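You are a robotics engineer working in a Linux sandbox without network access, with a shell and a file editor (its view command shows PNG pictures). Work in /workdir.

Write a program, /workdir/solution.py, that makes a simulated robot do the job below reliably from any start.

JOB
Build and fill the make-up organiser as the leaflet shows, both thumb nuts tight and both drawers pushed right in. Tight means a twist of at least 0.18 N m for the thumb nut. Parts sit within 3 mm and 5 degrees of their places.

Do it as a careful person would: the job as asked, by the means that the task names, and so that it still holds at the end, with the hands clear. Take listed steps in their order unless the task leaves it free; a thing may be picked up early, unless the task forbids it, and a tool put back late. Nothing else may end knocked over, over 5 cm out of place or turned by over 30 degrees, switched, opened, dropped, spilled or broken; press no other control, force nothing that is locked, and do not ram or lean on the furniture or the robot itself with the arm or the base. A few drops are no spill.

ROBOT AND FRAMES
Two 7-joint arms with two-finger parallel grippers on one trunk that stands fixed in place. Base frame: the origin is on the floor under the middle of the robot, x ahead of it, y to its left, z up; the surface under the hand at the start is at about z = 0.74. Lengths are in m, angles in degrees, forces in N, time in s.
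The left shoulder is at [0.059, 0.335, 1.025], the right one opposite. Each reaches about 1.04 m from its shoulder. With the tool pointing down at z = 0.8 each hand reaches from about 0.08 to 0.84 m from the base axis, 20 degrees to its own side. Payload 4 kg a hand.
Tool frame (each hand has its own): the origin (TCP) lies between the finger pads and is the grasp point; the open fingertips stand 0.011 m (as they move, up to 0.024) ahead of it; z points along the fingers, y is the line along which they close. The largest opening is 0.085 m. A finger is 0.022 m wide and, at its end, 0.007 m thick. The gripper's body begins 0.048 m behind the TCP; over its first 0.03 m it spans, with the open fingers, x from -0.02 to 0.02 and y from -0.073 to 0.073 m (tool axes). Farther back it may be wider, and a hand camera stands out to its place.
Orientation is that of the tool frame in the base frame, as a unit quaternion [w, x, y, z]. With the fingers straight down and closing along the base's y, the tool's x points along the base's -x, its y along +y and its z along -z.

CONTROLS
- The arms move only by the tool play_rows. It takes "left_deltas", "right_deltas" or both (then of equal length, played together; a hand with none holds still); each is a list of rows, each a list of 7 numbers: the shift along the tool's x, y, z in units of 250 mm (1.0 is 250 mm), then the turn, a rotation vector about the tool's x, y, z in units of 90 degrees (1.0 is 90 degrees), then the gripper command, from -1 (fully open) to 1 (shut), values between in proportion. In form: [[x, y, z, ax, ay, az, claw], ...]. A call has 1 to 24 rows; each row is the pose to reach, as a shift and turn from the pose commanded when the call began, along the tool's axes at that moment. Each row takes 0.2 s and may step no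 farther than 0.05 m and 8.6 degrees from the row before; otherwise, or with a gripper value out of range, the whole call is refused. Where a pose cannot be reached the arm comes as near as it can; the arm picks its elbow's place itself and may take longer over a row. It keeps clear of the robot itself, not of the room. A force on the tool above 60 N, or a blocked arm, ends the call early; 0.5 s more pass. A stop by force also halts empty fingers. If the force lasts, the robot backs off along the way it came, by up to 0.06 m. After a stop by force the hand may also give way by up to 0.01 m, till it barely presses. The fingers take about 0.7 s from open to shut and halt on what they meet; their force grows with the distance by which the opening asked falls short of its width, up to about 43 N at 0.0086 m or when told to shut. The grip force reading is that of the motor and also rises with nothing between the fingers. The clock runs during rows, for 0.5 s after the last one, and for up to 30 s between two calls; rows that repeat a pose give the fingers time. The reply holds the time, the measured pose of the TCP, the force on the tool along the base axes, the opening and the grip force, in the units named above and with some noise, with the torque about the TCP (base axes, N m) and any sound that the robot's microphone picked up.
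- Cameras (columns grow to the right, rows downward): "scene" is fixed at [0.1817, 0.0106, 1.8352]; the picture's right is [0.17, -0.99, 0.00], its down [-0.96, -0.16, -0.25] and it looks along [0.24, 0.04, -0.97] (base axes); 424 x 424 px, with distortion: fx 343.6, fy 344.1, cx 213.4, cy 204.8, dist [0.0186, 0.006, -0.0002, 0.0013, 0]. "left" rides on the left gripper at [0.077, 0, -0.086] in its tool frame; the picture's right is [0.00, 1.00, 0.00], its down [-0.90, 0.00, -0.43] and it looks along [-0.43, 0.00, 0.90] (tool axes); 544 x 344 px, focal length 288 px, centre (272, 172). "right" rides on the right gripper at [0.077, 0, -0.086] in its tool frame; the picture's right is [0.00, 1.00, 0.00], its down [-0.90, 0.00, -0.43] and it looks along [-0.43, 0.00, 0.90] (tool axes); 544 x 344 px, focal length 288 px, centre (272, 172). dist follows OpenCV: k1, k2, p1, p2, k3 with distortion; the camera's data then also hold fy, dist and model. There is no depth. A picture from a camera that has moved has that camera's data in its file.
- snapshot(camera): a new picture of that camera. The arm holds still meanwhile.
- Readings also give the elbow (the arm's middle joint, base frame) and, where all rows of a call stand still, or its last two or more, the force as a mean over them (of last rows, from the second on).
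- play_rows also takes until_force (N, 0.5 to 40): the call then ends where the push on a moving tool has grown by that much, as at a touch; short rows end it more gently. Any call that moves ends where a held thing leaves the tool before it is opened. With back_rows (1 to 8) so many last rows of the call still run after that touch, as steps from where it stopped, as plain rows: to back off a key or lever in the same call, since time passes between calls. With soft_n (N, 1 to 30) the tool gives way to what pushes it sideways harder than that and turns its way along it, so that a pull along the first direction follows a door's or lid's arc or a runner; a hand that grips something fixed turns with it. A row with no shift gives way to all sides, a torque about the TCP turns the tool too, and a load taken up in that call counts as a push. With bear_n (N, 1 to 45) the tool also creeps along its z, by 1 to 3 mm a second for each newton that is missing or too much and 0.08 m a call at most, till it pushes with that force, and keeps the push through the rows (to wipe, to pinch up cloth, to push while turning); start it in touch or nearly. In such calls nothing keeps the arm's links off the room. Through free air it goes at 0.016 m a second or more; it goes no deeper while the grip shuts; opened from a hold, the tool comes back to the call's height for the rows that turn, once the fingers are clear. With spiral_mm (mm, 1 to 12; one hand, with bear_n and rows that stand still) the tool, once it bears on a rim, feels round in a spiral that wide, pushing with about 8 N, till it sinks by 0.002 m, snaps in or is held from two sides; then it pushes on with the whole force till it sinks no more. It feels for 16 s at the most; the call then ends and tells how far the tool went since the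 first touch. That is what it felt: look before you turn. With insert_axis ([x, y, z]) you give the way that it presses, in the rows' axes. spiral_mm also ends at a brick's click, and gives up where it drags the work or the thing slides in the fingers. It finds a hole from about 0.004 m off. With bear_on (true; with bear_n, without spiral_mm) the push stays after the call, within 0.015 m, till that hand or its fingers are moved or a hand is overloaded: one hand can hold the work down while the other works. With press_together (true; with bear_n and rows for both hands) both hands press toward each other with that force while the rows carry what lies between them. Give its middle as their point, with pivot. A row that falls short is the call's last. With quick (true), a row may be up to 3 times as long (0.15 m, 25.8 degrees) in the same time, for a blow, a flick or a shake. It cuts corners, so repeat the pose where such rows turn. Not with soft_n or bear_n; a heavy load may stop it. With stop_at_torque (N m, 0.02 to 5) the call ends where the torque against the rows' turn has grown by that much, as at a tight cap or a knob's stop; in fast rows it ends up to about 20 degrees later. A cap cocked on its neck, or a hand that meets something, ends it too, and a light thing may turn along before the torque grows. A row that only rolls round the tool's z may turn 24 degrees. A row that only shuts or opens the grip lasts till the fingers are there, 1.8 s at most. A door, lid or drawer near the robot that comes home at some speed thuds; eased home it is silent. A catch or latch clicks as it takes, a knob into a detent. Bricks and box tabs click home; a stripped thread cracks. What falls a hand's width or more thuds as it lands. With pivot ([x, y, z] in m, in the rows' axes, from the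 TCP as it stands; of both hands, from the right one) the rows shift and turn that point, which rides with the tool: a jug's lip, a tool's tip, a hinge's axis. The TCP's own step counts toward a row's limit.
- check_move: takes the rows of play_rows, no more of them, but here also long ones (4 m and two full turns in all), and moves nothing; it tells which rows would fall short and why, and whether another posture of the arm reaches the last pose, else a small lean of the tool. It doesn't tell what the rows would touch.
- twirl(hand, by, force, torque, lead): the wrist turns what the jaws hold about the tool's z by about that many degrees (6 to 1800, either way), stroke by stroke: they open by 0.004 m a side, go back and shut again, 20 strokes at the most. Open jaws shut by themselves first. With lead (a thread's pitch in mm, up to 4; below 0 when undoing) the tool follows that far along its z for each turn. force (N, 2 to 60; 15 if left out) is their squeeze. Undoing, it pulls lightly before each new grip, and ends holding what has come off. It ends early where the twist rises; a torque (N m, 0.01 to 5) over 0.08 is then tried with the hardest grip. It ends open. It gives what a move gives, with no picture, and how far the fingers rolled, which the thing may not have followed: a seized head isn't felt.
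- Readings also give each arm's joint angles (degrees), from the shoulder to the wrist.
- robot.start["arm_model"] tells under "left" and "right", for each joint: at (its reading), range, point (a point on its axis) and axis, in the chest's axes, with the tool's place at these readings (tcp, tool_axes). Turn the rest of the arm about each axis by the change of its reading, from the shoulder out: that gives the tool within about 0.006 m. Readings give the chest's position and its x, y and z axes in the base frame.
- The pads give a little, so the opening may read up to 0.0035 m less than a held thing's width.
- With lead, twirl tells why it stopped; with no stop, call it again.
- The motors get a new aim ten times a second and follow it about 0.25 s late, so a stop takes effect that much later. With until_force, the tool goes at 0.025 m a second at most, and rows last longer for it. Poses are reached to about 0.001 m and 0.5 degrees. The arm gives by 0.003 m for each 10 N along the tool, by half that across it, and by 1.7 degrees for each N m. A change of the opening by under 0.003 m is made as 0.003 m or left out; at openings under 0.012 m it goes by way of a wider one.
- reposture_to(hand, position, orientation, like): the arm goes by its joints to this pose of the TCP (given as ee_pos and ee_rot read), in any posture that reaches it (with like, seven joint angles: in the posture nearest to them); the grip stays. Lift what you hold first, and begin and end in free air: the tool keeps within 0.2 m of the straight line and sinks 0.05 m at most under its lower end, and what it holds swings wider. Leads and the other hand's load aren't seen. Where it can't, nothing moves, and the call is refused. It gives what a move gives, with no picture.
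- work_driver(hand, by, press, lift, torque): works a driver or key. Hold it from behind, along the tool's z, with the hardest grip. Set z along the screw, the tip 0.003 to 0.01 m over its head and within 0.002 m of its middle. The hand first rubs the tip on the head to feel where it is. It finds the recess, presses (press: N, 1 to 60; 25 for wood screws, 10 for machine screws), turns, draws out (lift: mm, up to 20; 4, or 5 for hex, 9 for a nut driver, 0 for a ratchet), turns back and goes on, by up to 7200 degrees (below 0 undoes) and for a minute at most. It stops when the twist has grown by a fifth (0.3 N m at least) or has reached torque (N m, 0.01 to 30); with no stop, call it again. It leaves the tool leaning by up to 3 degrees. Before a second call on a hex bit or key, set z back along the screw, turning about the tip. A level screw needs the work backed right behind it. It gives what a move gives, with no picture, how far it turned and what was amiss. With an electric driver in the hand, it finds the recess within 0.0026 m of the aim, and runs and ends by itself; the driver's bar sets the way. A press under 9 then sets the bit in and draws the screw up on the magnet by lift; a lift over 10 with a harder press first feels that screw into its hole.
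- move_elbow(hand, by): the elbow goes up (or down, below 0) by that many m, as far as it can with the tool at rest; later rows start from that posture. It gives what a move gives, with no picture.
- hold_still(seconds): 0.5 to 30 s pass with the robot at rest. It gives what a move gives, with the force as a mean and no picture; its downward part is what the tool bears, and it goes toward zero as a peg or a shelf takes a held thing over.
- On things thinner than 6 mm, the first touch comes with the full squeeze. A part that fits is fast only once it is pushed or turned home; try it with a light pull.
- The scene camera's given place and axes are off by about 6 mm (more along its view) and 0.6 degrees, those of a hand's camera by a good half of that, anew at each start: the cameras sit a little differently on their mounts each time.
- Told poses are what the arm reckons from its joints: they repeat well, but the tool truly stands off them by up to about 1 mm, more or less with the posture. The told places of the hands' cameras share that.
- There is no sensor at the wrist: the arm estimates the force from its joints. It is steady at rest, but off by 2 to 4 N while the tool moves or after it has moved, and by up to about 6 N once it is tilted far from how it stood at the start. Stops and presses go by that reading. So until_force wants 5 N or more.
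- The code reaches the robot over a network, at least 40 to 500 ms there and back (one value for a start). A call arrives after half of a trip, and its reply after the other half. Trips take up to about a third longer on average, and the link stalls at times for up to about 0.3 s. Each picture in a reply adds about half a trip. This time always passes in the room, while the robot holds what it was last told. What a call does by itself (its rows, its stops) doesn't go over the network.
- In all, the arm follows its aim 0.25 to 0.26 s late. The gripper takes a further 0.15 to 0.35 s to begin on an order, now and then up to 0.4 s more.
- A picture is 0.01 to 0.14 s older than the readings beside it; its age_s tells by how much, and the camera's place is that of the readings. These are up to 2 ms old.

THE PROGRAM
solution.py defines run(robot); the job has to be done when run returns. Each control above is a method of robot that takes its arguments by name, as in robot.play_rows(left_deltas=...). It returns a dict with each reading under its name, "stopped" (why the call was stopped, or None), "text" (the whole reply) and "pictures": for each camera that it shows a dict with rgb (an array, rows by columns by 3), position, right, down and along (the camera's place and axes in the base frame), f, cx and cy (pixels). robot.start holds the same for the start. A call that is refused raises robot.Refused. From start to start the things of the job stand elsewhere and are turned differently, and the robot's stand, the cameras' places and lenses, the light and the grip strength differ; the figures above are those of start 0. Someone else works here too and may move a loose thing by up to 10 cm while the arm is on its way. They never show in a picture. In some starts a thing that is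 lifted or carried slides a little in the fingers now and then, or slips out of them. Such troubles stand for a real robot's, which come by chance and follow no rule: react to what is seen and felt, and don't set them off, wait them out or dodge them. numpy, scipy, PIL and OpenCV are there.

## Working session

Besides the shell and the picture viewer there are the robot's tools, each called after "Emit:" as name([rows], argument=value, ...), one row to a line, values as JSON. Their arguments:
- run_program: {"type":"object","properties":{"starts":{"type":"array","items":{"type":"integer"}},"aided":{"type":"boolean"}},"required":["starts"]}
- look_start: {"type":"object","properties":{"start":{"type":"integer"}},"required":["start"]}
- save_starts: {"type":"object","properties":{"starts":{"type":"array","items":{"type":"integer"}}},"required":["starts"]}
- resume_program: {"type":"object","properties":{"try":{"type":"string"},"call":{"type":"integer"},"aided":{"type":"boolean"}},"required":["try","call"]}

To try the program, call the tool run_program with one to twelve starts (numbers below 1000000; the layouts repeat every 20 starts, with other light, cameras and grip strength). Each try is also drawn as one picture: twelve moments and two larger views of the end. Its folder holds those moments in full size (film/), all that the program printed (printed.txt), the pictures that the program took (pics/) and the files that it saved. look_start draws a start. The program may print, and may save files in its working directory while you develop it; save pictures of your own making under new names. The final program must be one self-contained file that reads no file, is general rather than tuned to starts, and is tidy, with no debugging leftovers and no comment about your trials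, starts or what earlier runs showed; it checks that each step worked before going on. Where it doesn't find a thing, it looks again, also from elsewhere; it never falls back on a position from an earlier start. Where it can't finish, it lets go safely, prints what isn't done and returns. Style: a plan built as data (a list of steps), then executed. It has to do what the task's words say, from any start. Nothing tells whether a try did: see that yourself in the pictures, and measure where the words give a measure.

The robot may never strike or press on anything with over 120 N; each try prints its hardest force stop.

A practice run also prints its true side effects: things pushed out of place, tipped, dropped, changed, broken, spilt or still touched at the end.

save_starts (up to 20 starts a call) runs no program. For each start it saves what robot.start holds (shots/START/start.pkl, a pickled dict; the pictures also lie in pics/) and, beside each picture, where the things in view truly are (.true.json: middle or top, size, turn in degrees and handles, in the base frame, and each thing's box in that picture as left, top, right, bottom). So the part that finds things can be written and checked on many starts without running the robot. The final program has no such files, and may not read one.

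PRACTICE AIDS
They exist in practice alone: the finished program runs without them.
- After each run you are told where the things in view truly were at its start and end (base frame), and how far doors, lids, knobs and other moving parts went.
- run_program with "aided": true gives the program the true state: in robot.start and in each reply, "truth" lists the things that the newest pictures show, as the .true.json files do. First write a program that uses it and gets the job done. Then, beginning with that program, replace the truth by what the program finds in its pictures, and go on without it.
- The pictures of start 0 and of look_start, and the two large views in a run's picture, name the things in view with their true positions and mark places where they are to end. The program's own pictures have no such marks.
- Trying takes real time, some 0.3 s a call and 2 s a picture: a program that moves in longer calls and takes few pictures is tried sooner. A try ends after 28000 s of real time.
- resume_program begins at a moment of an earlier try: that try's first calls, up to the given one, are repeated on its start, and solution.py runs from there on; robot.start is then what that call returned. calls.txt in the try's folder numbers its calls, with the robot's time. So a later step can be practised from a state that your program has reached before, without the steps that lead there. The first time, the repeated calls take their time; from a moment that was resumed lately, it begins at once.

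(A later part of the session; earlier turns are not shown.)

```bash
        off = np.linalg.norm(model.bones(joints)[0][0] - arm.reading("elbow"))
        log("   elbow", hand, round(off, 3), np.round(model.as_read(joints[0])), arm.reading("joint angles"))  #dbg
        if off > 0.1:
            self.rig.call("move_elbow", hand=hand, by=0.3)

    def park(self, hand):
        goal = overhead(0.36, 0.52 * self.planner.arms[hand].sign)
        if apart(self.arms[hand].aimed(), goal)[0] > 0.02:
            rows = self.route(hand, goal)
            if rows is None:
                raise Trouble(f"the {hand} hand finds no way aside")
            self.arms[hand].follow(rows)
            self.raise_elbow(hand)

    def make_room(self, hand, tools):
        """Park the other hand if it is too near to these poses."""
        other = other_hand(hand)
        if self.planner.arm_clearance(hand, np.array(tools), self.load(hand), (self.arms[other].pose(), None)).min() < 0.06:
            self.park(other)

    def stand_at_best(self, hand, tools, merits):
        """Take a hand to the best of these poses that it can get to. Tells whether there was one."""
        if len(tools):
            model = self.planner.arms[hand]
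            joints, now = model.solve(tools), model.solve(self.arms[hand].aimed()[None])
            costs = np.abs(joints - now).max(1) / 900 + 0.2 * np.exp(-model.room(joints) / 15) - merits
            for index, in cheapest(costs, 8):
                rows = self.route(hand, tools[index])
                if rows is not None:
                    self.arms[hand].follow(rows)
                    self.raise_elbow(hand)
                    return True
        return False

    def watch(self, hand, thing, poses, others=()):
        """Put a hand's camera where it sees much of a thing at these poses, clear of the other arm at `others`."""
        other = other_hand(hand)
        points = thing.shape.points[::max(len(thing.shape.points) // 40, 1)]
        points = np.vstack([apply(pose, points) for pose in poses])
        size = thing.shape.high - thing.shape.low
        normal = poses[0][:3, size.argmin()]
        others = [(tool, self.load(other)) for tool in [self.arms[other].pose(), *others]]
        nearest = 0.15 + 0.7 * thing.shape.radius
        tools = self.planner.viewpoints(hand, points.mean(0), nearest + np.array([0, 0.07, 0.15]), (25, 45, 62), others)
        blockers = [(shape, pose, 0) for shape, pose in self.planner.obstacles(thing)]
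        blockers += [(gripper_shape(30), tool, 0) for tool, _ in others[:2]]
        shown, merits = {}, []
        for camera in tools @ CAMERA_MOUNT:
            eye, local = camera[:3, 3], apply(inv(camera), points)
            key = tuple(eye.round(3))
            if key not in shown:
                shown[key] = ~hidden(points, eye, blockers)
            across, down = local[:, :2].T / local[:, 2]
            framed = (np.abs(across) < 0.9) & (down > -0.55) & (down < 0.2)
            facing = 0.5 + 0.5 * abs(camera[:3, 2] @ normal) if thing.kind in FRAME_PARTS else 1
            merits.append((shown[key] & framed).mean() * facing * (nearest / local[:, 2].mean()) ** 0.7)
        self.arms[hand].jaws(OPENING)
        return self.stand_at_best(hand, tools, np.array(merits))

    # ------------------------------------------------------------ getting to know the table

    def survey(self):
        """Look the table over, find all things and calibrate the cameras."""
        unknown = Thing("unknown", shift(z=TABLE))
        self.things.append(unknown)
        for hand, arm in self.arms.items():
            arm.go(shift(z=max(1.13 - arm.aimed()[2, 3], 0)) @ arm.aimed())
            model = self.planner.arms[hand]
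            goal = overhead(0.36, 0.52 * model.sign)
            arm.swing(goal, model.as_read(model.solve(goal[None])[0]))
        views = []
        for hand, outer, inner in (("left", 0.48, 0.12), ("right", -0.40, -0.08)):
            for x, y in ((0.34, outer), (0.34, inner), (0.60, inner), (0.60, outer)):
                self.travel(hand, overhead(x, y))
                views += self.rig.look(hand)
            for target, heading in (((0.55, outer * 0.85), (0.5, np.sign(outer))), ((0.62, inner), (1, 0))):
                tools = self.planner.viewpoints(hand, np.r_[target, TABLE], (0.5, 0.56), (30, 40))
                if self.stand_at_best(hand, tools, 3 * (tools @ CAMERA_MOUNT)[:, :2, 2] @ unit(np.array(heading))):
                    views += self.rig.look(hand)
            self.park(hand)
        self.things.remove(unknown)
        if DEV.get("survey_only"): return  #dbg
        self.take_stock(views)
        views += self.calibration_views()
        fit({thing: STANDING for thing in self.things if thing.holder is None and len(thing.shape.points)}, views,
            self.things, (3, 2, 1.5), calibrate=True)
        log("mounts", [md(inv(CAMERA_MOUNT) @ m) for m in self.rig.mounts.values()])  #dbg
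        for t in self.things: log("  ", t.kind, t.colour, md(t.placed()))  #dbg

    def take_stock(self, views):
        def anywhere(places):
            return (places[:, 0] > 0.17) & (places[:, 0] < 0.98) & (np.abs(places[:, 1]) < 0.85)

        def facing_robot(places):
            return anywhere(places) & (np.sin(places[:, 2]) < -0.6)

        for kind, colour, rest, riders in STOCK:
            thing = Thing(kind, np.eye(4), colour)
            riders = [Thing(name, shift(*np.array(place) * MM), holder=thing) for name, place in riders]
            sure = locate(thing, riders, [rest], views, self.things, facing_robot if kind == "leaflet" else anywhere)
            log("found", kind, colour, np.round(sure, 2))  #dbg
            self.things += [thing] + riders
            if kind == "base":
                self.base = thing
            if kind == "deck":
                fit({self.base: STANDING, thing: STANDING}, views, self.things, (6, 4, 2.5, 1.5), calibrate=True)
                self.things.append(Thing("deck rest", thing.pose @ inv(rest)))
        centres = np.array([thing.placed()[:2, 3] for thing in self.things], np.float32)
        self.planner.area = cv2.convexHull(centres)

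    def calibration_views(self):
        """Near views of the base, with each camera turned another way each time."""
        views = []
        for hand in HANDS:
            taken = np.zeros((0, 3))
            for _ in range(3):
                end = 0.07 * np.sign(self.base.pose[1, 0]) * self.planner.arms[hand].sign
                tools = self.planner.viewpoints(hand, apply(self.base.pose, (end, 0, 0)), (0.22,), (15, 30))
                merits = -(tools[:, :3, 0] @ np.vstack([taken, 0 * UP]).T).max(1) - 0.3 * tools[:, 2, 2]
                if self.stand_at_best(hand, tools, merits):
                    views += self.rig.look(hand)
                    taken = np.vstack([taken, self.arms[hand].pose()[:3, 0]])
            self.park(hand)
        return views

    # ------------------------------------------------------------ picking up

    def refit(self, thing, views, freedom=None):
        """Fit a part that lies or stands somewhere to new views."""
        freedom = {thing: SLID if freedom is None else freedom}
        if thing.holder:
            freedom = {thing: RACKED[thing.kind], thing.holder: SLID}
        before = thing.placed()
        share = fit(freedom, views, self.things, (4, 3, 2, 1.5), riders=self.carried_by(thing.holder) if thing.holder else ())[thing]
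        log("   refit", thing.kind, round(share, 2), md(inv(before) @ thing.placed()))  #dbg
        if share < 0.45:
            raise Trouble(f"the {thing.kind} isn't where it was")

    def grasp(self, hand, thing, grip, freedom=None):
        """Close a hand on a part."""
        arm = self.arms[hand]
        arm.jaws(grip.opening * MM)
        self.travel(hand, thing.placed() @ grip.pose @ shift(z=-BACK))
        self.refit(thing, self.rig.look(hand), freedom)
        arm.go(thing.placed() @ grip.pose @ shift(z=0.006 - BACK))
        if arm.feel(thing.placed() @ grip.pose, 8, 0.005):
            raise Trouble(f"the fingers met something on their way to the {thing.kind}")
        self.refit(thing, self.rig.look(hand), freedom)
        error = to_vector(inv(arm.pose()) @ thing.placed() @ grip.pose)
        arm.jaws(0)
        log("   grasp", hand, thing.kind, "err", md(from_vector(error)), "gap", arm.gap(), grip.width, md(grip.pose))  #dbg
        if not grip.width - 4 < arm.gap() / MM < grip.width + 3 or arm.gap() < 0.0012:
            raise Trouble(f"the fingers didn't close on the {thing.kind}")
        thing.holder, thing.pose = hand, from_vector(error * (1, 0, 1, 0, 1, 0)) @ inv(grip.pose)
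        self.grips[hand] = grip

    def pick(self, hand, thing, grip):
        self.make_room(hand, [thing.placed() @ grip.pose @ shift(z=-back) for back in (0, BACK)])
        self.grasp(hand, thing, grip)
        arm = self.arms[hand]
        arm.go(moved(arm.aimed(), LIFT[-1]), 0.015)
        self.measure(hand, [hand])

    def measure(self, hand, cameras, mates=False):
        """Fit what a hand holds, and with `mates` the base as well, to new pictures."""
        thing = self.load(hand)
        freedom = {thing: IN_HAND, **({self.base: SLID} if mates else {})}
        before, was = thing.pose, self.base.pose
        shares = fit(freedom, self.rig.look(*cameras), self.things, (4, 3, 2, 1.5), riders=self.carried_by(self.base) if mates else ())
        log("   measure", thing.kind, cameras, np.round(list(shares.values()), 2), "held", md(thing.pose @ self.grips[hand].pose), "base", md(inv(was) @ self.base.pose), self.arms[hand].gap())  #dbg
        if min(shares.values()) < 0.4:
            raise Trouble(f"the {thing.kind} isn't in the hand as it was")

    def release(self, hand, holder=None):
        arm, thing = self.arms[hand], self.load(hand)
        pose = arm.pose() @ thing.pose
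        arm.jaws(self.grips[hand].opening * MM)
        thing.holder, thing.pose = holder, inv(holder.pose) @ pose if holder else pose
        arm.go(arm.aimed() @ shift(z=-BACK), 0.015)

    def hand_over(self, hand, meeting):
        thing, taker = self.load(hand), other_hand(hand)
        self.park(taker)
        self.travel(hand, meeting.pose @ inv(thing.pose))
        held = thing.pose
        thing.holder, thing.pose = None, self.arms[hand].pose() @ held
        try:
            self.grasp(taker, thing, meeting.grip, spread(2, 2, 2, 0.7, 0.7, 0.7))
        except Trouble:
            thing.holder, thing.pose = hand, held
            raise
        self.arms[hand].jaws(self.grips[hand].opening * MM)
        self.arms[hand].go(self.arms[hand].aimed() @ shift(z=-BACK), 0.015)
        self.park(hand)

    def set_down(self, hand, berth):
        arm, thing = self.arms[hand], self.load(hand)
        self.make_room(hand, [berth.pose @ inv(thing.pose)])
        self.travel(hand, moved(berth.pose, LIFT[-1]) @ inv(thing.pose))
        self.measure(hand, [hand])
        arm.feel(moved(berth.pose, -0.0005 * UP) @ inv(thing.pose))
        self.release(hand)
        thing.pose = berth.pose

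    # ------------------------------------------------------------ putting in place

    def berth(self, step, symmetry=np.eye(4)):
        return Berth(self.base.pose @ shift(*np.array(step.seat) * MM) @ symmetry, np.array(step.way) * MM @ self.base.pose[:3, :3].T)

    def do(self, step):
        """Bring a part to its seat, by as many changes of grip as that takes."""
        for _ in range(8):
            hand = next((hand for hand in HANDS if self.load(hand)), None)
            berth = self.berth(step)
            if hand is None:
                loose = [thing for thing in self.things if thing.kind == step.kind and thing.holder is not self.base
                         and step.colour in (None, thing.colour)]
                choice = self.planner.fetching(loose, berth)
                if choice is None:
                    raise Trouble(f"there is no way to bring a {step.kind} to its place")
                thing, hand, grip = choice
                self.pick(hand, thing, grip)
                continue
            thing = self.load(hand)
            grip, start = self.grips[hand]._replace(pose=inv(thing.pose)), thing.placed(self.rig.tools())
            target = (self.planner.seating(hand, thing, grip, start, berth)
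                      or self.planner.detour(hand, thing, grip, start, self.planner.offers(thing, berth)))
            if target is None:
                raise Trouble(f"the {step.kind} can't be brought to its place in this grip")
            if isinstance(target, Meeting):
                self.hand_over(hand, target)
            elif target.way is LIFT:
                self.set_down(hand, target)
            else:
                checkpoint(self, "held " + step.name)  #dbg
                getattr(self, step.method)(hand, step, inv(berth.pose) @ target.pose)
                self.seated[step.name] = thing
                return
        raise Trouble(f"the {step.kind} didn't get to its place")

    def tool_on_way(self, hand, step, symmetry, offset):
        """The tool's pose with its load `offset` (mm, base's axes) from the seat."""
        return self.base.pose @ shift(*(np.array(step.seat) + offset) * MM) @ symmetry @ inv(self.load(hand).pose)

    def hover(self, hand, step, symmetry):
        """Bring a held part to the outer end of its way, with the other hand's camera watching."""
        thing, other = self.load(hand), other_hand(hand)
        tools = [self.tool_on_way(hand, step, symmetry, offset) for offset in step.way]
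        tools.append(tools[0] @ shift(z=-BACK))
        self.make_room(hand, tools)
        self.travel(hand, moved(tools[-2], 0.01 * UP))
        watching = self.watch(other, thing, [tools[0] @ thing.pose, tools[-2] @ thing.pose], tools)
        return [other, hand] if watching else [hand]

    def advance(self, hand, step, symmetry, offset, force=5):
        """Correct a held part's course and move it on to `offset`. Gives how far it then is off (mm, base's axes)."""
        arm = self.arms[hand]
        goal = self.tool_on_way(hand, step, symmetry, offset)
        ahead = unit(self.base.pose[:3, :3] @ np.eye(3)[np.abs(apply(inv(self.base.pose), [goal[:3, 3], arm.aimed()[:3, 3]]).T @ (1, -1)).argmax()])
        left = (arm.aimed()[:3, 3] - goal[:3, 3]) @ ahead
        first = moved(goal, ahead * (left - np.clip(left, -0.002, 0.002)))
        rows = np.concatenate([between(arm.aimed(), first, 0.003), between(first, goal, 0.003)])
        stopped = arm.play(rows, free=False, until_force=force)
        miss = (arm.pose()[:3, 3] - goal[:3, 3]) @ self.base.pose[:3, :3] / MM
        log("   advance", offset, "stopped" if stopped else "", md(inv(goal @ self.load(hand).pose) @ arm.pose() @ self.load(hand).pose), arm.reading("ft_force"), arm.reading("wrist_torque"))  #dbg
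        return miss

    def insert(self, hand, step, symmetry):
        cameras = self.hover(hand, step, symmetry)
        for offset in step.way[::-1]:
            self.measure(hand, cameras, True)
            self.advance(hand, step, symmetry, offset)
        self.measure(hand, cameras, True)
        thing = self.load(hand)
        self.release(hand, self.base)
        self.inspect(thing, step, symmetry, cameras)

    def inspect(self, thing, step, symmetry, cameras):
        seat = shift(*np.array(step.seat) * MM) @ symmetry
        shares = fit({thing: IN_PLACE, self.base: SLID}, self.rig.look(*cameras), self.things, (4, 3, 2, 1.5), riders=self.carried_by(self.base))
        log("   inspect", step.name, np.round(list(shares.values()), 2), md(inv(seat) @ thing.pose))  #dbg
EOF
cat > src/z_main.py <<'EOF'


# ---------------------------------------------------------------- the plan

# What stands on the table: kind, colour, how it rests, and what it carries (mm).
STOCK = [("base", None, shift(z=BASE_TOP * MM), []), ("deck", None, shift(z=0.011), []),
         ("leaflet", None, turn("x", -28), []),
         ("panel rack", None, np.eye(4), [(kind, (0, y, 8)) for kind, y in zip(("mirror", "divider"), RACKED_PANELS)]),
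         ("wall rack", None, np.eye(4), [("wall", (x, 2.5, 15)) for x in RACKED_WALLS])]
STOCK += [(kind, colour, np.eye(4), []) for kind, colour in (
    ("cup", None), ("cup", None), ("drawer", None), ("drawer", None), ("lipstick", "red"), ("lipstick", "orange"),
    ("nut", None), ("nut", None), ("lipstick", "black"))]


def rising(*heights):
    return tuple((0, 0, height) for height in heights)


PLAN = [
    *(Step(f"wall {number}", "wall", (x, 0, 0), rising(-1, 13), "insert") for number, x in enumerate(WALL_X, 1)),
    Step("mirror panel", "mirror", (0, MIRROR_Y, 0), rising(-1, 43, 80), "insert"),
    Step("divider", "divider", (0, DIVIDER_Y, 0), rising(-1, 43, 80), "insert"),
    Step("deck", "deck", (0, DECK_Y, DECK_Z), ((0, 0, -1), (0, 0, 21), (0, -4, 28), (0, -4, 42)), "insert"),
]
EOF
python - <<'EOF'
s=open('src/c_shapes.py').read()
s=s.replace('''          "deck rest": Shape([[(-120, 120), (-16, 16), (0, 11)]])}''','''          "deck rest": Shape([[(-120, 120), (-16, 16), (0, 11)]]), "unknown": Shape([[(150, 1100), (-900, 900), (0, 300)]])}''')
open('src/c_shapes.py','w').write(s)
EOF
cat > mk.py <<'EOF'
"""mk.py [experiment.py] [resume=TRY:CALL]  -> solution.py (dev build); mk.py final -> final build"""
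import sys,glob,pickle,base64,zlib,re
src=''.join(open(f).read() for f in sorted(glob.glob('/workdir/src/*.py')))
args=sys.argv[1:]
if args==['final']:
    out='\n'.join(l for l in src.split('\n') if not l.rstrip().endswith('#dbg'))
    out=re.sub(r'\n{3,}(?=    )','\n\n',out)
else:
    out=src+open('/workdir/exp_lib.py').read()
    state=None
    for a in args:
        if a.startswith('resume='):
            run,call=a[7:].split(':'); S=pickle.load(open(glob.glob(f'/workdir/runs/{run}*')[0]+'/states.pkl','rb'))
            state=S[int(call)]; state['call']=int(call); print('resume at',state['tag'])
    out+='STATE = %r\n'%(base64.b64encode(zlib.compress(pickle.dumps(state))).decode())
    out+=open('/workdir/exp_main.py').read()
    for a in args:
        if a.endswith('.py'): out+=open(a).read()
open('/workdir/solution.py','w').write(out); compile(out,'solution.py','exec')
EOF
cat > exp_main.py <<'EOF'
def make_job(robot):
    state = pickle.loads(zlib.decompress(base64.b64decode(STATE)))
    if state: robot.start.update(state['model'])
    DEV['model'] = {k: robot.start[k] for k in ('arm_model', 'chest position')}
    job = DEV['job'] = Job(robot)
    if state:
        DEV['calls'] = state['call']
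        job.things += [Thing(k, p, c) for k, c, p, h in state['things']]
        for t, (k, c, p, h) in zip(job.things, state['things']): t.holder = job.things[h] if isinstance(h, int) else h
        job.base = job.things[0]; job.rig.mounts.update(state['mounts'])
        for h, (o, aim, claw) in state['arms'].items(): a = job.arms[h]; a.offset, a.aim, a.claw = o, aim, claw
        e = state['extra']; job.planner.area = e['area']; job.grips = {h: Grip(*g) for h, g in e['grips'].items()}; job.seated = {k: job.things[i] for k, i in e['seated'].items()}
    return job
def script(job):
    if job.base is None: job.survey()
    for step in PLAN:
        if step.name not in job.seated:
            checkpoint(job, step.name); job.do(step)
    checkpoint(job, 'end')
def run(robot):
    job = make_job(robot)
    try: script(job)
    except Exception as e:
        log(traceback.format_exc()); print(repr(e))
    save()
EOF
cat > x4.py <<'EOF'
DEV['survey_only']=True
def script(job): job.survey()
EOF
rm -f mk.sh; sed -i 's#src/\[a-y\]_\*.py#src/*.py#' devlib.py; python mk.py
```

```text
(no output)
```

Emit:
run_program(starts=[0])

```text
start 0: the program ran to its end; ended at 181 s after 72 calls; force stops 0; side effects: none; picture: runs/011_start0/film.png
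truly, at the start (base frame, m): organiser base middle [0.516, 0.152, 0.777], turned -72.0 degrees; stepped wall panel middle [0.53, 0.519, 0.789], turned -92.0 degrees; stepped wall panel middle [0.528, 0.477, 0.789], turned -92.0 degrees; stepped wall panel middle [0.526, 0.435, 0.789], turned -92.0 degrees; stepped wall panel middle [0.525, 0.393, 0.789], turned -92.0 degrees; slotted divider middle [0.401, -0.083, 0.785], turned 174.0 degrees; mirror panel middle [0.397, -0.127, 0.837], turned 174.0 degrees; deck board middle [0.322, 0.13, 0.753], turned -89.0 degrees; small drawer middle [0.305, 0.366, 0.759], turned -179.0 degrees; brush cup middle [0.581, -0.343, 0.789], turned 154.0 degrees; small drawer middle [0.341, 0.492, 0.759], turned -13.0 degrees; brush cup middle [0.682, -0.169, 0.789], turned 88.0 degrees; lipstick middle [0.442, -0.344, 0.781], turned -57.0 degrees; lipstick middle [0.415, -0.219, 0.781], turned -77.0 degrees; lipstick middle [0.485, -0.287, 0.781], turned -112.0 degrees; thumb nut middle [0.292, -0.223, 0.746], turned -7.0 degrees
truly, at the end (base frame, m): organiser base middle [0.516, 0.152, 0.777], turned -72.0 degrees; stepped wall panel middle [0.53, 0.519, 0.789], turned -92.0 degrees; stepped wall panel middle [0.528, 0.477, 0.789], turned -92.0 degrees; stepped wall panel middle [0.526, 0.435, 0.789], turned -92.0 degrees; stepped wall panel middle [0.525, 0.393, 0.789], turned -92.0 degrees; slotted divider middle [0.401, -0.083, 0.785], turned 174.0 degrees; mirror panel middle [0.397, -0.127, 0.837], turned 174.0 degrees; deck board middle [0.322, 0.13, 0.753], turned -89.0 degrees; small drawer middle [0.305, 0.366, 0.759], turned -179.0 degrees; brush cup middle [0.581, -0.343, 0.789], turned 154.0 degrees; small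 drawer middle [0.341, 0.492, 0.759], turned -13.0 degrees; brush cup middle [0.682, -0.169, 0.789], turned 88.0 degrees; lipstick middle [0.442, -0.344, 0.781], turned -57.0 degrees; lipstick middle [0.415, -0.219, 0.781], turned -77.0 degrees; lipstick middle [0.485, -0.287, 0.781], turned -112.0 degrees; thumb nut middle [0.292, -0.223, 0.746], turned -7.0 degrees
Trouble('there is no way to bring a wall to its place')
```

```bash
cd /workdir; ls; wc -l src/*.py; cat runs/011_start0/log.txt | tail -60
```

```text
__pycache__
dev_kin.py
devlib.py
dump.py
exp_lib.py
exp_main.py
mk.py
mont.py
mv.py
pics
rect.py
runs
shots
solution.py
src
start0
summ.py
t1.py
t10.py
t11.py
t12.py
t13.py
t14.py
t15.py
t16.py
t2.py
t3.py
t4.py
t5.py
t6.py
t7.py
t8.py
t9.py
tmp
x1.py
x2.py
x3.py
x4.py
   87 src/a_geom.py
   62 src/b_arm.py
  267 src/c_shapes.py
  200 src/d_fit.py
  120 src/e_rig.py
  220 src/f_find.py
  101 src/g_grips.py
  287 src/h_plan.py
  354 src/j_job.py
   24 src/z_main.py
 1722 total
43|    elbow right 0.034 [ 54.   0.   0.  97.  19.  70. 122.] [-14.8, 5.2, -72.9, 95.7, 25.1, 71.8, 117.0]
47|    elbow right 0.021 [-55. -11.   0. 110. -23.  67.  61.] [-73.5, -11.0, -14.2, 109.6, -26.2, 69.3, 66.0]
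47| found base None [0.61 0.87]
47| found deck None [0.45 0.83]
47| found leaflet None [0.63 0.97]
47| found panel rack None [0.48 0.93]
47| found wall rack None [0.18 0.12]
47| found cup None [0.7  0.87]
47| found cup None [0.66 0.94]
47| found drawer None [0.68 0.82]
47| found drawer None [0.61 0.84]
47| found lipstick red [0.44 0.92]
47| found lipstick orange [0.42 0.94]
47| found nut None [0.67 1.  ]
47| found nut None [0.62 0.99]
47| found lipstick black [0.34 0.91]
48|    elbow left 0.073 [  4.  36.   0.  92. -11.  61.  76.] [-11.1, 38.4, -23.4, 91.0, 4.4, 60.2, 62.5]
51|    elbow left 0.101 [ 30.  41.   0.  85.  18.  68. 123.] [11.5, 45.7, -32.3, 83.7, 38.7, 76.3, 106.9]
52|    note move_elbow left None ['left hand out of reach, approached as far as the arm can: row 1']
56|    elbow left 0.019 [ -6.  29.   0. 110. -31.  45.  10.] [0.9, 28.6, 9.7, 110.3, -36.2, 48.0, 15.4]
59|    elbow left 0.047 [-55. -10.   0. 110. -23.  67.  61.] [-26.4, -12.2, 22.6, 110.3, -16.1, 64.8, 53.8]
60|    elbow right 0.09 [ 33.  46.   0.  71. -13.  59.  17.] [18.3, 49.7, -30.3, 70.5, 13.6, 59.0, -1.2]
63|    elbow right 0.112 [48. 49.  0. 63. 13. 65. 96.] [31.5, 55.5, -40.2, 62.1, 46.7, 75.0, 78.4]
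64|    note move_elbow right None ['right hand out of reach, approached as far as the arm can: row 1']
68|    elbow right 0.027 [ 34.  51.   0.  59. -13.  69. -89.] [39.3, 51.4, 13.5, 59.6, -24.3, 71.3, -82.5]
72|    elbow right 0.047 [-55. -11.   0. 110. -22.  67.  61.] [-26.3, -12.3, 22.2, 110.3, -15.8, 64.9, 53.5]
72| mounts [array([-1.16, -1.31, -5.11, -0.02,  0.26, -0.05]), array([-1.3 ,  1.78, -7.47, -0.03, -0.08, -0.26])]
72|    base pine [515.83 151.04 754.35  -0.01  -0.05 -72.31]
72|    deck cherry [322.85 128.81 749.51   0.01   0.06  90.72]
72|    deck rest None [323.65 128.7  737.49   0.03  -0.    90.71]
72|    leaflet white [662.21 232.14 741.49 -22.    23.1  -90.8 ]
72|    panel rack oak [ 400.35 -106.45  737.73    0.01    0.02  173.73]
72|    mirror pink [ 397.95 -128.31  745.73    0.01    0.02  173.73]
72|    divider pink [402.75 -84.58 745.72   0.01   0.02 173.73]
72|    wall rack oak [969.9  766.87 739.99  -0.    -0.    49.18]
72|    wall white [926.83 720.82 754.99  -0.    -0.    49.18]
72|    wall white [954.28 752.61 754.99  -0.    -0.    49.18]
72|    wall white [981.73 784.39 754.99  -0.    -0.    49.18]
72|    wall white [1009.19  816.18  754.99   -0.     -0.     49.18]
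72|    cup purple [ 682.51 -170.14  740.65    0.      0.03  -91.99]
72|    cup purple [ 582.52 -344.14  740.31    0.02    0.01  154.11]
72|    drawer green [342.77 496.66 739.35  -0.01  -0.01 -13.33]
72|    drawer green [ 305.29  356.63  738.92   -0.01   -0.06 -178.65]
72|    lipstick red [ 442.65 -345.57  738.88   -0.31    0.18  122.66]
72|    lipstick orange [ 416.19 -220.25  739.26   -0.41   -0.03  101.88]
72|    nut gold [ 292.74 -223.88  738.6     0.03    0.02 -113.8 ]
72|    nut gold [ 350.19 -269.47  738.75    0.02    0.03 -123.8 ]
72|    lipstick black [ 486.37 -288.78  738.64   -0.61    0.2   156.65]
72| == checkpoint wall 1 clock 180.5 real 82
72| Traceback (most recent call last):
  File "solution.py", line 1775, in run
    try: script(job)
         ~~~~~~^^^^^
  File "solution.py", line 1771, in script
    checkpoint(job, step.name); job.do(step)
                                ~~~~~~^^^^^^
  File "solution.py", line 1637, in do
    raise Trouble(f"there is no way to bring a {step.kind} to its place")
<run_path>.Trouble: there is no way to bring a wall to its place
```

```bash
cd /workdir; cat src/a_geom.py src/b_arm.py src/c_shapes.py
```

```text
from functools import lru_cache
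from itertools import product
from typing import NamedTuple

import cv2
import numpy as np
from scipy.spatial.transform import Rotation

MM = 0.001
HANDS = ("left", "right")
TABLE = 0.74
UP = np.array([0.0, 0.0, 1.0])


# ---------------------------------------------------------------- geometry

def rot(axis, degrees):
    return Rotation.from_euler(axis, degrees, degrees=True).as_matrix()


def frame(position=(0, 0, 0), rotation=None):
    pose = np.eye(4)
    pose[:3, 3] = position
    if rotation is not None:
        pose[:3, :3] = rotation
    return pose


def shift(x=0.0, y=0.0, z=0.0):
    return frame((x, y, z))


def turn(axis, degrees):
    return frame(rotation=rot(axis, degrees))


def flat(x, y, z, yaw):
    return frame((x, y, z), rot("z", yaw))


def inv(pose):
    return np.linalg.inv(pose)


def apply(pose, points):
    return np.asarray(points) @ pose[:3, :3].T + pose[:3, 3]


def from_vector(vector):
    return frame(vector[:3], cv2.Rodrigues(np.array(vector[3:], float))[0])


def to_vector(pose):
    return np.r_[pose[:3, 3], Rotation.from_matrix(pose[:3, :3]).as_rotvec()]


def yaw_of(pose):
    return np.degrees(np.arctan2(pose[1, 0], pose[0, 0]))


def wrap(degrees, period=360.0):
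    return (degrees + period / 2) % period - period / 2


def apart(a, b):
    """Distance (m) and angle (degrees) between two poses."""
    step = to_vector(inv(a) @ b)
    return np.linalg.norm(step[:3]), np.degrees(np.linalg.norm(step[3:]))


def unit(vector):
    return vector / (np.linalg.norm(vector, axis=-1, keepdims=True) + 1e-12)


def moved(poses, vectors):
    """Poses shifted along the base's axes."""
    poses = np.array(poses)
    poses[..., :3, 3] += vectors
    return poses


def between(start, end, pace=0.04):
    """Poses along the straight way to `end`, no farther apart than `pace` m and 7.5 degrees."""
    distance, angle = apart(start, end)
    count = max(1, int(np.ceil(max(distance / pace, angle / 7.5))))
    step = to_vector(inv(start) @ end)
    return np.array([start @ from_vector(step * row / count) for row in range(1, count + 1)])


# ---------------------------------------------------------------- the arms

CAMERA_MOUNT = frame((0.077, 0.0, -0.086), rot("y", -25.5) @ rot("z", 90))
OPENING = 0.085


def euler(axes, *angles):
    return Rotation.from_euler(axes, np.stack(angles, -1), degrees=True).as_matrix()


class Kinematics:
    """An arm as shoulder, elbow and wrist, with the elbow up: enough to tell what it reaches, and how.

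    Its joints are pan, lift, elbow, roll, bend and spin, in degrees. Poses and joints come in stacks.
    """

    LOW = np.array([-110, -40, 20, -110, 12, -163])
    HIGH = np.array([110, 110, 138, 110, 112, 163])

    def __init__(self, start, hand):
        model = start["arm_model"][hand]
        points = np.array(model["point"])
        self.sign = 1 if hand == "left" else -1
        self.shoulder = np.array(start["chest position"]) + [points[0, 0], points[0, 1], points[1, 2]]
        self.upper = np.linalg.norm(points[3] - points[1])
        self.fore = np.linalg.norm(points[5] - points[3])
        self.hand = np.linalg.norm(np.array(model["tcp"]) - points[5])

    def solve(self, poses):
        x, y, z = (poses[:, :3, 3] - self.hand * poses[:, :3, 2] - self.shoulder).T
        cosine = (x * x + y * y + z * z - self.upper ** 2 - self.fore ** 2) / (2 * self.upper * self.fore)
        elbow = np.arccos(np.clip(cosine, -1, 1))
        lift = np.arctan2(np.hypot(x, y), z) - np.arctan2(np.sin(elbow), self.upper / self.fore + np.cos(elbow))
        pan, lift, elbow = np.degrees([np.arctan2(y, x), lift, elbow])
        wrist = euler("ZY", pan, lift + elbow).transpose(0, 2, 1) @ poses[:, :3, :3] * (-1, -1, 1)
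        roll, bend, spin = np.degrees([np.arctan2(wrist[:, 1, 2], wrist[:, 0, 2]), np.arccos(np.clip(wrist[:, 2, 2], -1, 1)),
                                       np.arctan2(wrist[:, 2, 1], -wrist[:, 2, 0])])
        return np.stack([pan, lift, elbow, roll, bend, spin], 1)

    def room(self, joints):
        """How many degrees are left to the nearest joint's stop."""
        return np.minimum(joints - self.LOW, self.HIGH - joints).min(1)

    def bones(self, joints):
        """The places of the elbow and the wrist."""
        pan, lift, elbow = joints.T[:3]
        middle = self.shoulder + self.upper * euler("ZY", pan, lift)[:, :, 2]
        return middle, middle + self.fore * euler("ZY", pan, lift + elbow)[:, :, 2]

    def forward(self, joints):
        pan, lift, elbow, roll, bend, spin = joints.T
        poses = np.tile(np.eye(4), (len(joints), 1, 1))
        poses[:, :3, :3] = euler("ZY", pan, lift + elbow) @ euler("ZYZ", roll, bend, spin + 180)
        poses[:, :3, 3] = self.bones(joints)[1] + self.hand * poses[:, :3, 2]
        return poses

    def as_read(self, joints):
        """One set of joints as the arm's seven readings."""
        pan, lift, elbow, roll, bend, spin = joints
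        return [float(angle) for angle in (-self.sign * pan, lift, 0, elbow, self.sign * roll, bend, self.sign * spin)]


# ---------------------------------------------------------------- the parts (sizes in mm)

class Shape:
    """A part as boxes that it fills, and as points on the edges that show in pictures."""

    def __init__(self, boxes, lines=(), rings=(), rods=()):
        self.boxes = np.array(boxes, float).reshape(-1, 3, 2) * MM
        self.low, self.high = self.boxes[:, :, 0].min(0), self.boxes[:, :, 1].max(0)
        self.bounds = np.stack([self.low, self.high], 1)[None]
        self.middle, self.radius = (self.low + self.high) / 2, np.linalg.norm(self.high - self.low) / 2
        self.rods = list(rods)
        self.lines = list(lines)
        points, tangents, groups = [np.zeros((0, 3))], [np.zeros((0, 3))], [np.zeros(0, int)]
        for start, end in self.lines:
            start, end = np.array(start, float), np.array(end, float)
            length = np.linalg.norm(end - start)
            count = int(np.clip(length / 2, 2, 12 + length / 8))
            along = np.linspace(1.4, length - 1.4, count) / length
            points.append(start + along[:, None] * (end - start))
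            tangents.append(np.tile((end - start) / length, (count, 1)))
            groups.append(np.full(count, len(groups)))
        for centre, axis, radius in rings:
            first, second = np.eye(3)[(axis + 1) % 3], np.eye(3)[(axis + 2) % 3]
            count = 4 * int(np.clip(radius, 3, 20))
            angle = (np.arange(count)[:, None] + 0.5) * 2 * np.pi / count
            points.append(centre + radius * (np.cos(angle) * first + np.sin(angle) * second))
            tangents.append(np.cos(angle) * second - np.sin(angle) * first)
            groups.append(100 + 8 * len(groups) + np.arange(count) * 4 // count)
        self.points = np.vstack(points) * MM
        self.tangents = np.vstack(tangents)
        self.groups = np.concatenate(groups)

    def edges(self, eye):
        """Edge points, their directions and the edge that each is on, with the rods' outlines from `eye`."""
        points, tangents, groups = [self.points], [self.tangents], [self.groups]
        for index, (start, end, radius) in enumerate(self.rods):
            start, end = np.array(start) * MM, np.array(end) * MM
            axis = unit(end - start)
            toward = (eye - start) - (eye - start) @ axis * axis
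            lean = radius * MM / max(np.linalg.norm(toward), 1e-6)
            if lean > 0.4:
                continue
            spine = start + np.linspace(0.12, 0.88, 8)[:, None] * (end - start)
            for side in (-1, 1):
                out = lean * unit(toward) + side * np.sqrt(1 - lean ** 2) * np.cross(axis, unit(toward))
                points.append(spine + radius * MM * out)
                tangents.append(np.tile(axis, (8, 1)))
                groups.append(np.full(8, 2000 + 4 * index + side))
        return np.vstack(points), np.vstack(tangents), np.concatenate(groups)

    def surface(self, pitch=0.006):
        """Points all over the part's boxes."""
        clouds = []
        for box in self.boxes:
            axes = [np.linspace(low, high, max(2, int(np.ceil((high - low) / pitch)) + 1)) for low, high in box]
            cloud = np.stack(np.meshgrid(*axes), -1).reshape(-1, 3)
            clouds.append(cloud[((cloud == box[:, 0]) | (cloud == box[:, 1])).any(1)])
        return np.vstack(clouds)


def span(middle, width):
    return middle - width / 2, middle + width / 2


def loop(corners):
    return list(zip(corners, corners[1:] + corners[:1]))


def level_loop(x, y, width, depth, z, inset=0.0):
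    """The four sides of a level rectangle, less `inset` at each rounded corner."""
    (x0, x1), (y0, y1) = span(x, width), span(y, depth)
    return ([((x0 + inset, side, z), (x1 - inset, side, z)) for side in (y0, y1)]
            + [((side, y0 + inset, z), (side, y1 - inset, z)) for side in (x0, x1)])


def sheet(outline, axis, thickness):
    """The edges of a sheet that stands across `axis`, cut to an outline of (along, z) corners."""
    def place(corner, across):
        return (across, *corner) if axis == 0 else (corner[0], across, corner[1])
    faces = [[place(corner, side * thickness / 2) for corner in outline] for side in (-1, 1)]
    return loop(faces[0]) + loop(faces[1]) + list(zip(*faces))


def round_boxes(centre, axis, radius, extent):
    """Three boxes that fill most of a cylinder."""
    boxes = []
    for angle in np.radians((20, 45, 70)):
        box = [extent] * 3
        box[(axis + 1) % 3] = span(centre[(axis + 1) % 3], 2 * radius * np.cos(angle))
        box[(axis + 2) % 3] = span(centre[(axis + 2) % 3], 2 * radius * np.sin(angle))
        boxes.append(box)
    return boxes


SHEET = 5.0
WALL_X = (-129.0, -43.0, 43.0, 129.0)
TAB_Y = (-35.0, 30.0)
TAB_DEPTH = 7.0
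DECK_Y = -31.0
DECK_Z = 40.0
DIVIDER_Y, MIRROR_Y = 8.0, 52.0
WALL_TOP = 75.0
STUD_X, STUD_TOP = 152.0, 57.0
WELL_X = (-27.0, 0.0, 27.0)
BASE_TOP = 16.0
SLOT = (5.5, 20.5)
WELL = 19.4
DRAWER = (79.0, 58.0, 38.0)
KNOB_Z, KNOB_LENGTH = 20.0, 15.0
CUP = (78.0, 36.0, 98.0)
LIPSTICK = (18.0, 18.0, 82.0)
NUT_RADIUS, NUT_HEIGHT = 13.3, 13.0


def base_shape():
    lines = level_loop(0, 0, 340, 140, 0)
    for x in WALL_X:
        for y in TAB_Y:
            lines += level_loop(x, y, *SLOT, 0)
    for x in WELL_X:
        lines += level_loop(x, DECK_Y, WELL, WELL, 0)
    boxes, rods = [[(-170, 170), (-70, 70), (-8, 0)]], []
    for x in (-STUD_X, STUD_X):
        boxes += round_boxes((x, DECK_Y, 0), 2, 8, (0, DECK_Z)) + [[span(x, 4), span(DECK_Y, 4), (DECK_Z, STUD_TOP)]]
        rods += [((x, DECK_Y, 4), (x, DECK_Y, DECK_Z), 7.8), ((x, DECK_Y, 46), (x, DECK_Y, STUD_TOP - 1), 2.9)]
    return Shape(boxes, lines, rods=rods)


def wall_shape():
    front, step, rear, low, top, notch = -60, -2, 62, DECK_Z, WALL_TOP, WALL_TOP / 2
    outline = [(front, 0)]
    for y in TAB_Y:
        outline += [(y - 10, 0), (y - 10, -TAB_DEPTH), (y + 10, -TAB_DEPTH), (y + 10, 0)]
    outline += [(rear, 0), (rear, top)]
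    for y in (MIRROR_Y, DIVIDER_Y):
        outline += [(y + 2.85, top), (y + 2.85, notch), (y - 2.85, notch), (y - 2.85, top)]
    outline += [(step, top), (step, low), (DECK_Y + 10, low), (DECK_Y + 10, low + 4.6),
                (DECK_Y - 10, low + 4.6), (DECK_Y - 10, low), (front, low)]
    pieces = [((front, rear), (0, notch)), ((front, step), (notch, low)), (span(DECK_Y, 20), (low, low + 4.6)),
              ((step, DIVIDER_Y - 3), (notch, top)), ((DIVIDER_Y + 3, MIRROR_Y - 3), (notch, top)),
              ((MIRROR_Y + 3, rear), (notch, top))] + [(span(y, 20), (-TAB_DEPTH, 0)) for y in TAB_Y]
    return Shape([[span(0, SHEET), y, z] for y, z in pieces], sheet(outline, 0, SHEET))


def panel_shape(disc):
    top, notch = WALL_TOP, WALL_TOP / 2
    outline, cuts = [(-142, top), (-142, 0)], [-142]
    for x in WALL_X:
        outline += [(x - 3, 0), (x - 3, notch), (x + 3, notch), (x + 3, 0)]
        cuts += [x - 3, x + 3]
    outline += [(142, 0), (142, top)]
    cuts += [142]
    across = span(0, SHEET)
    boxes = [[(-142, 142), across, (notch, top)]] + [[x, across, (0, notch)] for x in zip(cuts[::2], cuts[1::2])]
    rings = []
    if disc:
        boxes += round_boxes((0, 0, 123), 1, 55, across)
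        rings = [((0, y, 123), 1, 55.0) for y in across]
    return Shape(boxes, sheet(outline, 1, SHEET), rings)


def deck_shape():
    lines = level_loop(0, 0, 336, 57, SHEET)
    for x in WALL_X:
        lines += level_loop(x, 0, *SLOT, SHEET)
    for x in WELL_X:
        lines += level_loop(x, 0, WELL, WELL, SHEET)
    for x in (-STUD_X, STUD_X):
        lines += level_loop(x, 0, 6.6, 6.6, SHEET)
    return Shape([[(-168, 168), (-28.5, 28.5), (0, SHEET)]], lines)


def tub_shape(size, side, knob):
    width, depth, height = size
    rim = height - 0.6
    lines = level_loop(0, 0, width, depth, rim, 4) + level_loop(0, 0, width - 2 * side, depth - 2 * side, rim, 3)
    lines += level_loop(0, 0, width, depth, 0.6, 4)
    boxes = [[span(0, width), span(0, depth), (0, side)]]
    for sign in (-1, 1):
        boxes += [[span(sign * (width - side) / 2, side), span(0, depth), (0, height)],
                  [span(0, width), span(sign * (depth - side) / 2, side), (0, height)]]
    rods = []
    if knob:
        ends = (-depth / 2 - KNOB_LENGTH, -depth / 2)
        boxes += round_boxes((0, 0, KNOB_Z), 1, 7, ends)
        rods = [((0, ends[0], KNOB_Z), (0, ends[1], KNOB_Z), 7.3)]
    return Shape(boxes, lines, rods=rods)


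def lipstick_shape():
    width, _, height = LIPSTICK
    half = width / 2
    lines = level_loop(0, 0, width, width, height, 1) + level_loop(0, 0, width, width, 0, 1)
    lines += [((x, y, 0), (x, y, height)) for x in (0.3 - half, half - 0.3) for y in (0.3 - half, half - 0.3)]
    return Shape([[span(0, width - 0.6), span(0, width - 0.6), (0, height)]], lines)


def nut_shape():
    rings = [((0, 0, NUT_HEIGHT), 2, NUT_RADIUS), ((0, 0, NUT_HEIGHT), 2, 2.8)]
    return Shape(round_boxes((0, 0, 0), 2, NUT_RADIUS, (0, NUT_HEIGHT)), rings=rings)


def rack_shape(axis, size, slots):
    """A plate with a pair of rails for each sheet that stands across `axis`."""
    boxes = [[span(0, size[0]), span(0, size[1]), (0, 8)]]
    for place in slots:
        for side in (-1, 1):
            boxes.append([span(0, size[0]), span(0, size[1]), (8, 25)])
            boxes[-1][axis] = span(place + side * 6, 5)
    return Shape(boxes)


def leaflet_shape():
    """The board, with the prop behind it in steps."""
    boxes = [[(-211, 211), (y, y + 43), (0.53 * y, 325 - 1.34 * y)] for y in (0, 43, 86, 129)]
    corners = [(-210, 0, 320), (-210, 0, 0), (210, 0, 0), (210, 0, 320)]
    return Shape(boxes, list(zip(corners, corners[1:])))


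def fingertip(gap):
    """How far (m) the fingertips stand ahead of the TCP at this opening."""
    return 0.0243 - 0.05715 + np.sqrt(0.05715 ** 2 - (gap / 2 - 0.0057) ** 2)


@lru_cache(None)
def gripper_shape(millimetres):
    half, tip = millimetres / 2, fingertip(millimetres * MM) / MM
    boxes = [[(-20, 20), (-40, 40), (-80, -48)], [(-40, 40), (-45, 45), (-310, -78)],
             [(40, 92), (-48, 48), (-125, -92)]]
    for side in (-1, 1):
        for x, y, z in (((-11, 11), (half, half + 7.5), (tip - 38, tip)),
                        ((-8, 8), (half + 7, half + 14), (tip - 38, tip - 7)),
                        ((-14, 14), (half + 1, half + 25), (tip - 60, tip - 37)),
                        ((-20, 20), (max(half - 16, 3), half + 16), (-75, tip - 40)),
                        ((-14, 14), (half + 20, half / 2 + 53), (-80, tip - 47))):
            boxes.append([x, sorted((side * y[0], side * y[1])), z])
    return Shape(boxes)


RACKED_WALLS, RACKED_PANELS = (-63.0, -21.0, 21.0, 63.0), (22.0, -22.0)
SHAPES = {"base": base_shape(), "wall": wall_shape(), "mirror": panel_shape(True), "divider": panel_shape(False),
          "deck": deck_shape(), "nut": nut_shape(), "drawer": tub_shape(DRAWER, 2.5, True),
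          "cup": tub_shape(CUP, 2.5, False), "lipstick": lipstick_shape(), "leaflet": leaflet_shape(),
          "wall rack": rack_shape(0, (168, 112), RACKED_WALLS), "panel rack": rack_shape(1, (202, 82), RACKED_PANELS),
          "deck rest": Shape([[(-120, 120), (-16, 16), (0, 11)]]), "unknown": Shape([[(150, 1100), (-900, 900), (0, 300)]])}
COLOUR_OF = {"base": "pine", "wall": "white", "mirror": "pink", "divider": "pink", "deck": "cherry", "nut": "gold",
             "drawer": "green", "cup": "purple", "leaflet": "white", "wall rack": "oak", "panel rack": "oak"}


class Thing:
    """A part and its pose: in the robot's base frame, or in the frame of the hand or thing that holds it."""

    def __init__(self, kind, pose, colour=None, holder=None):
        self.kind, self.pose, self.holder = kind, pose, holder
        self.colour = colour or COLOUR_OF.get(kind)
        self.shape = SHAPES[kind]

    def placed(self, tools=None):
        if self.holder is None:
            return self.pose
        return (tools[self.holder] if self.holder in HANDS else self.holder.placed(tools)) @ self.pose

    def pivot(self):
        """The frame, in the holder's axes, in which the pose may be off: at the TCP, else at the thing."""
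        return np.eye(4) if self.holder in HANDS else shift(*self.pose[:3, 3])
```

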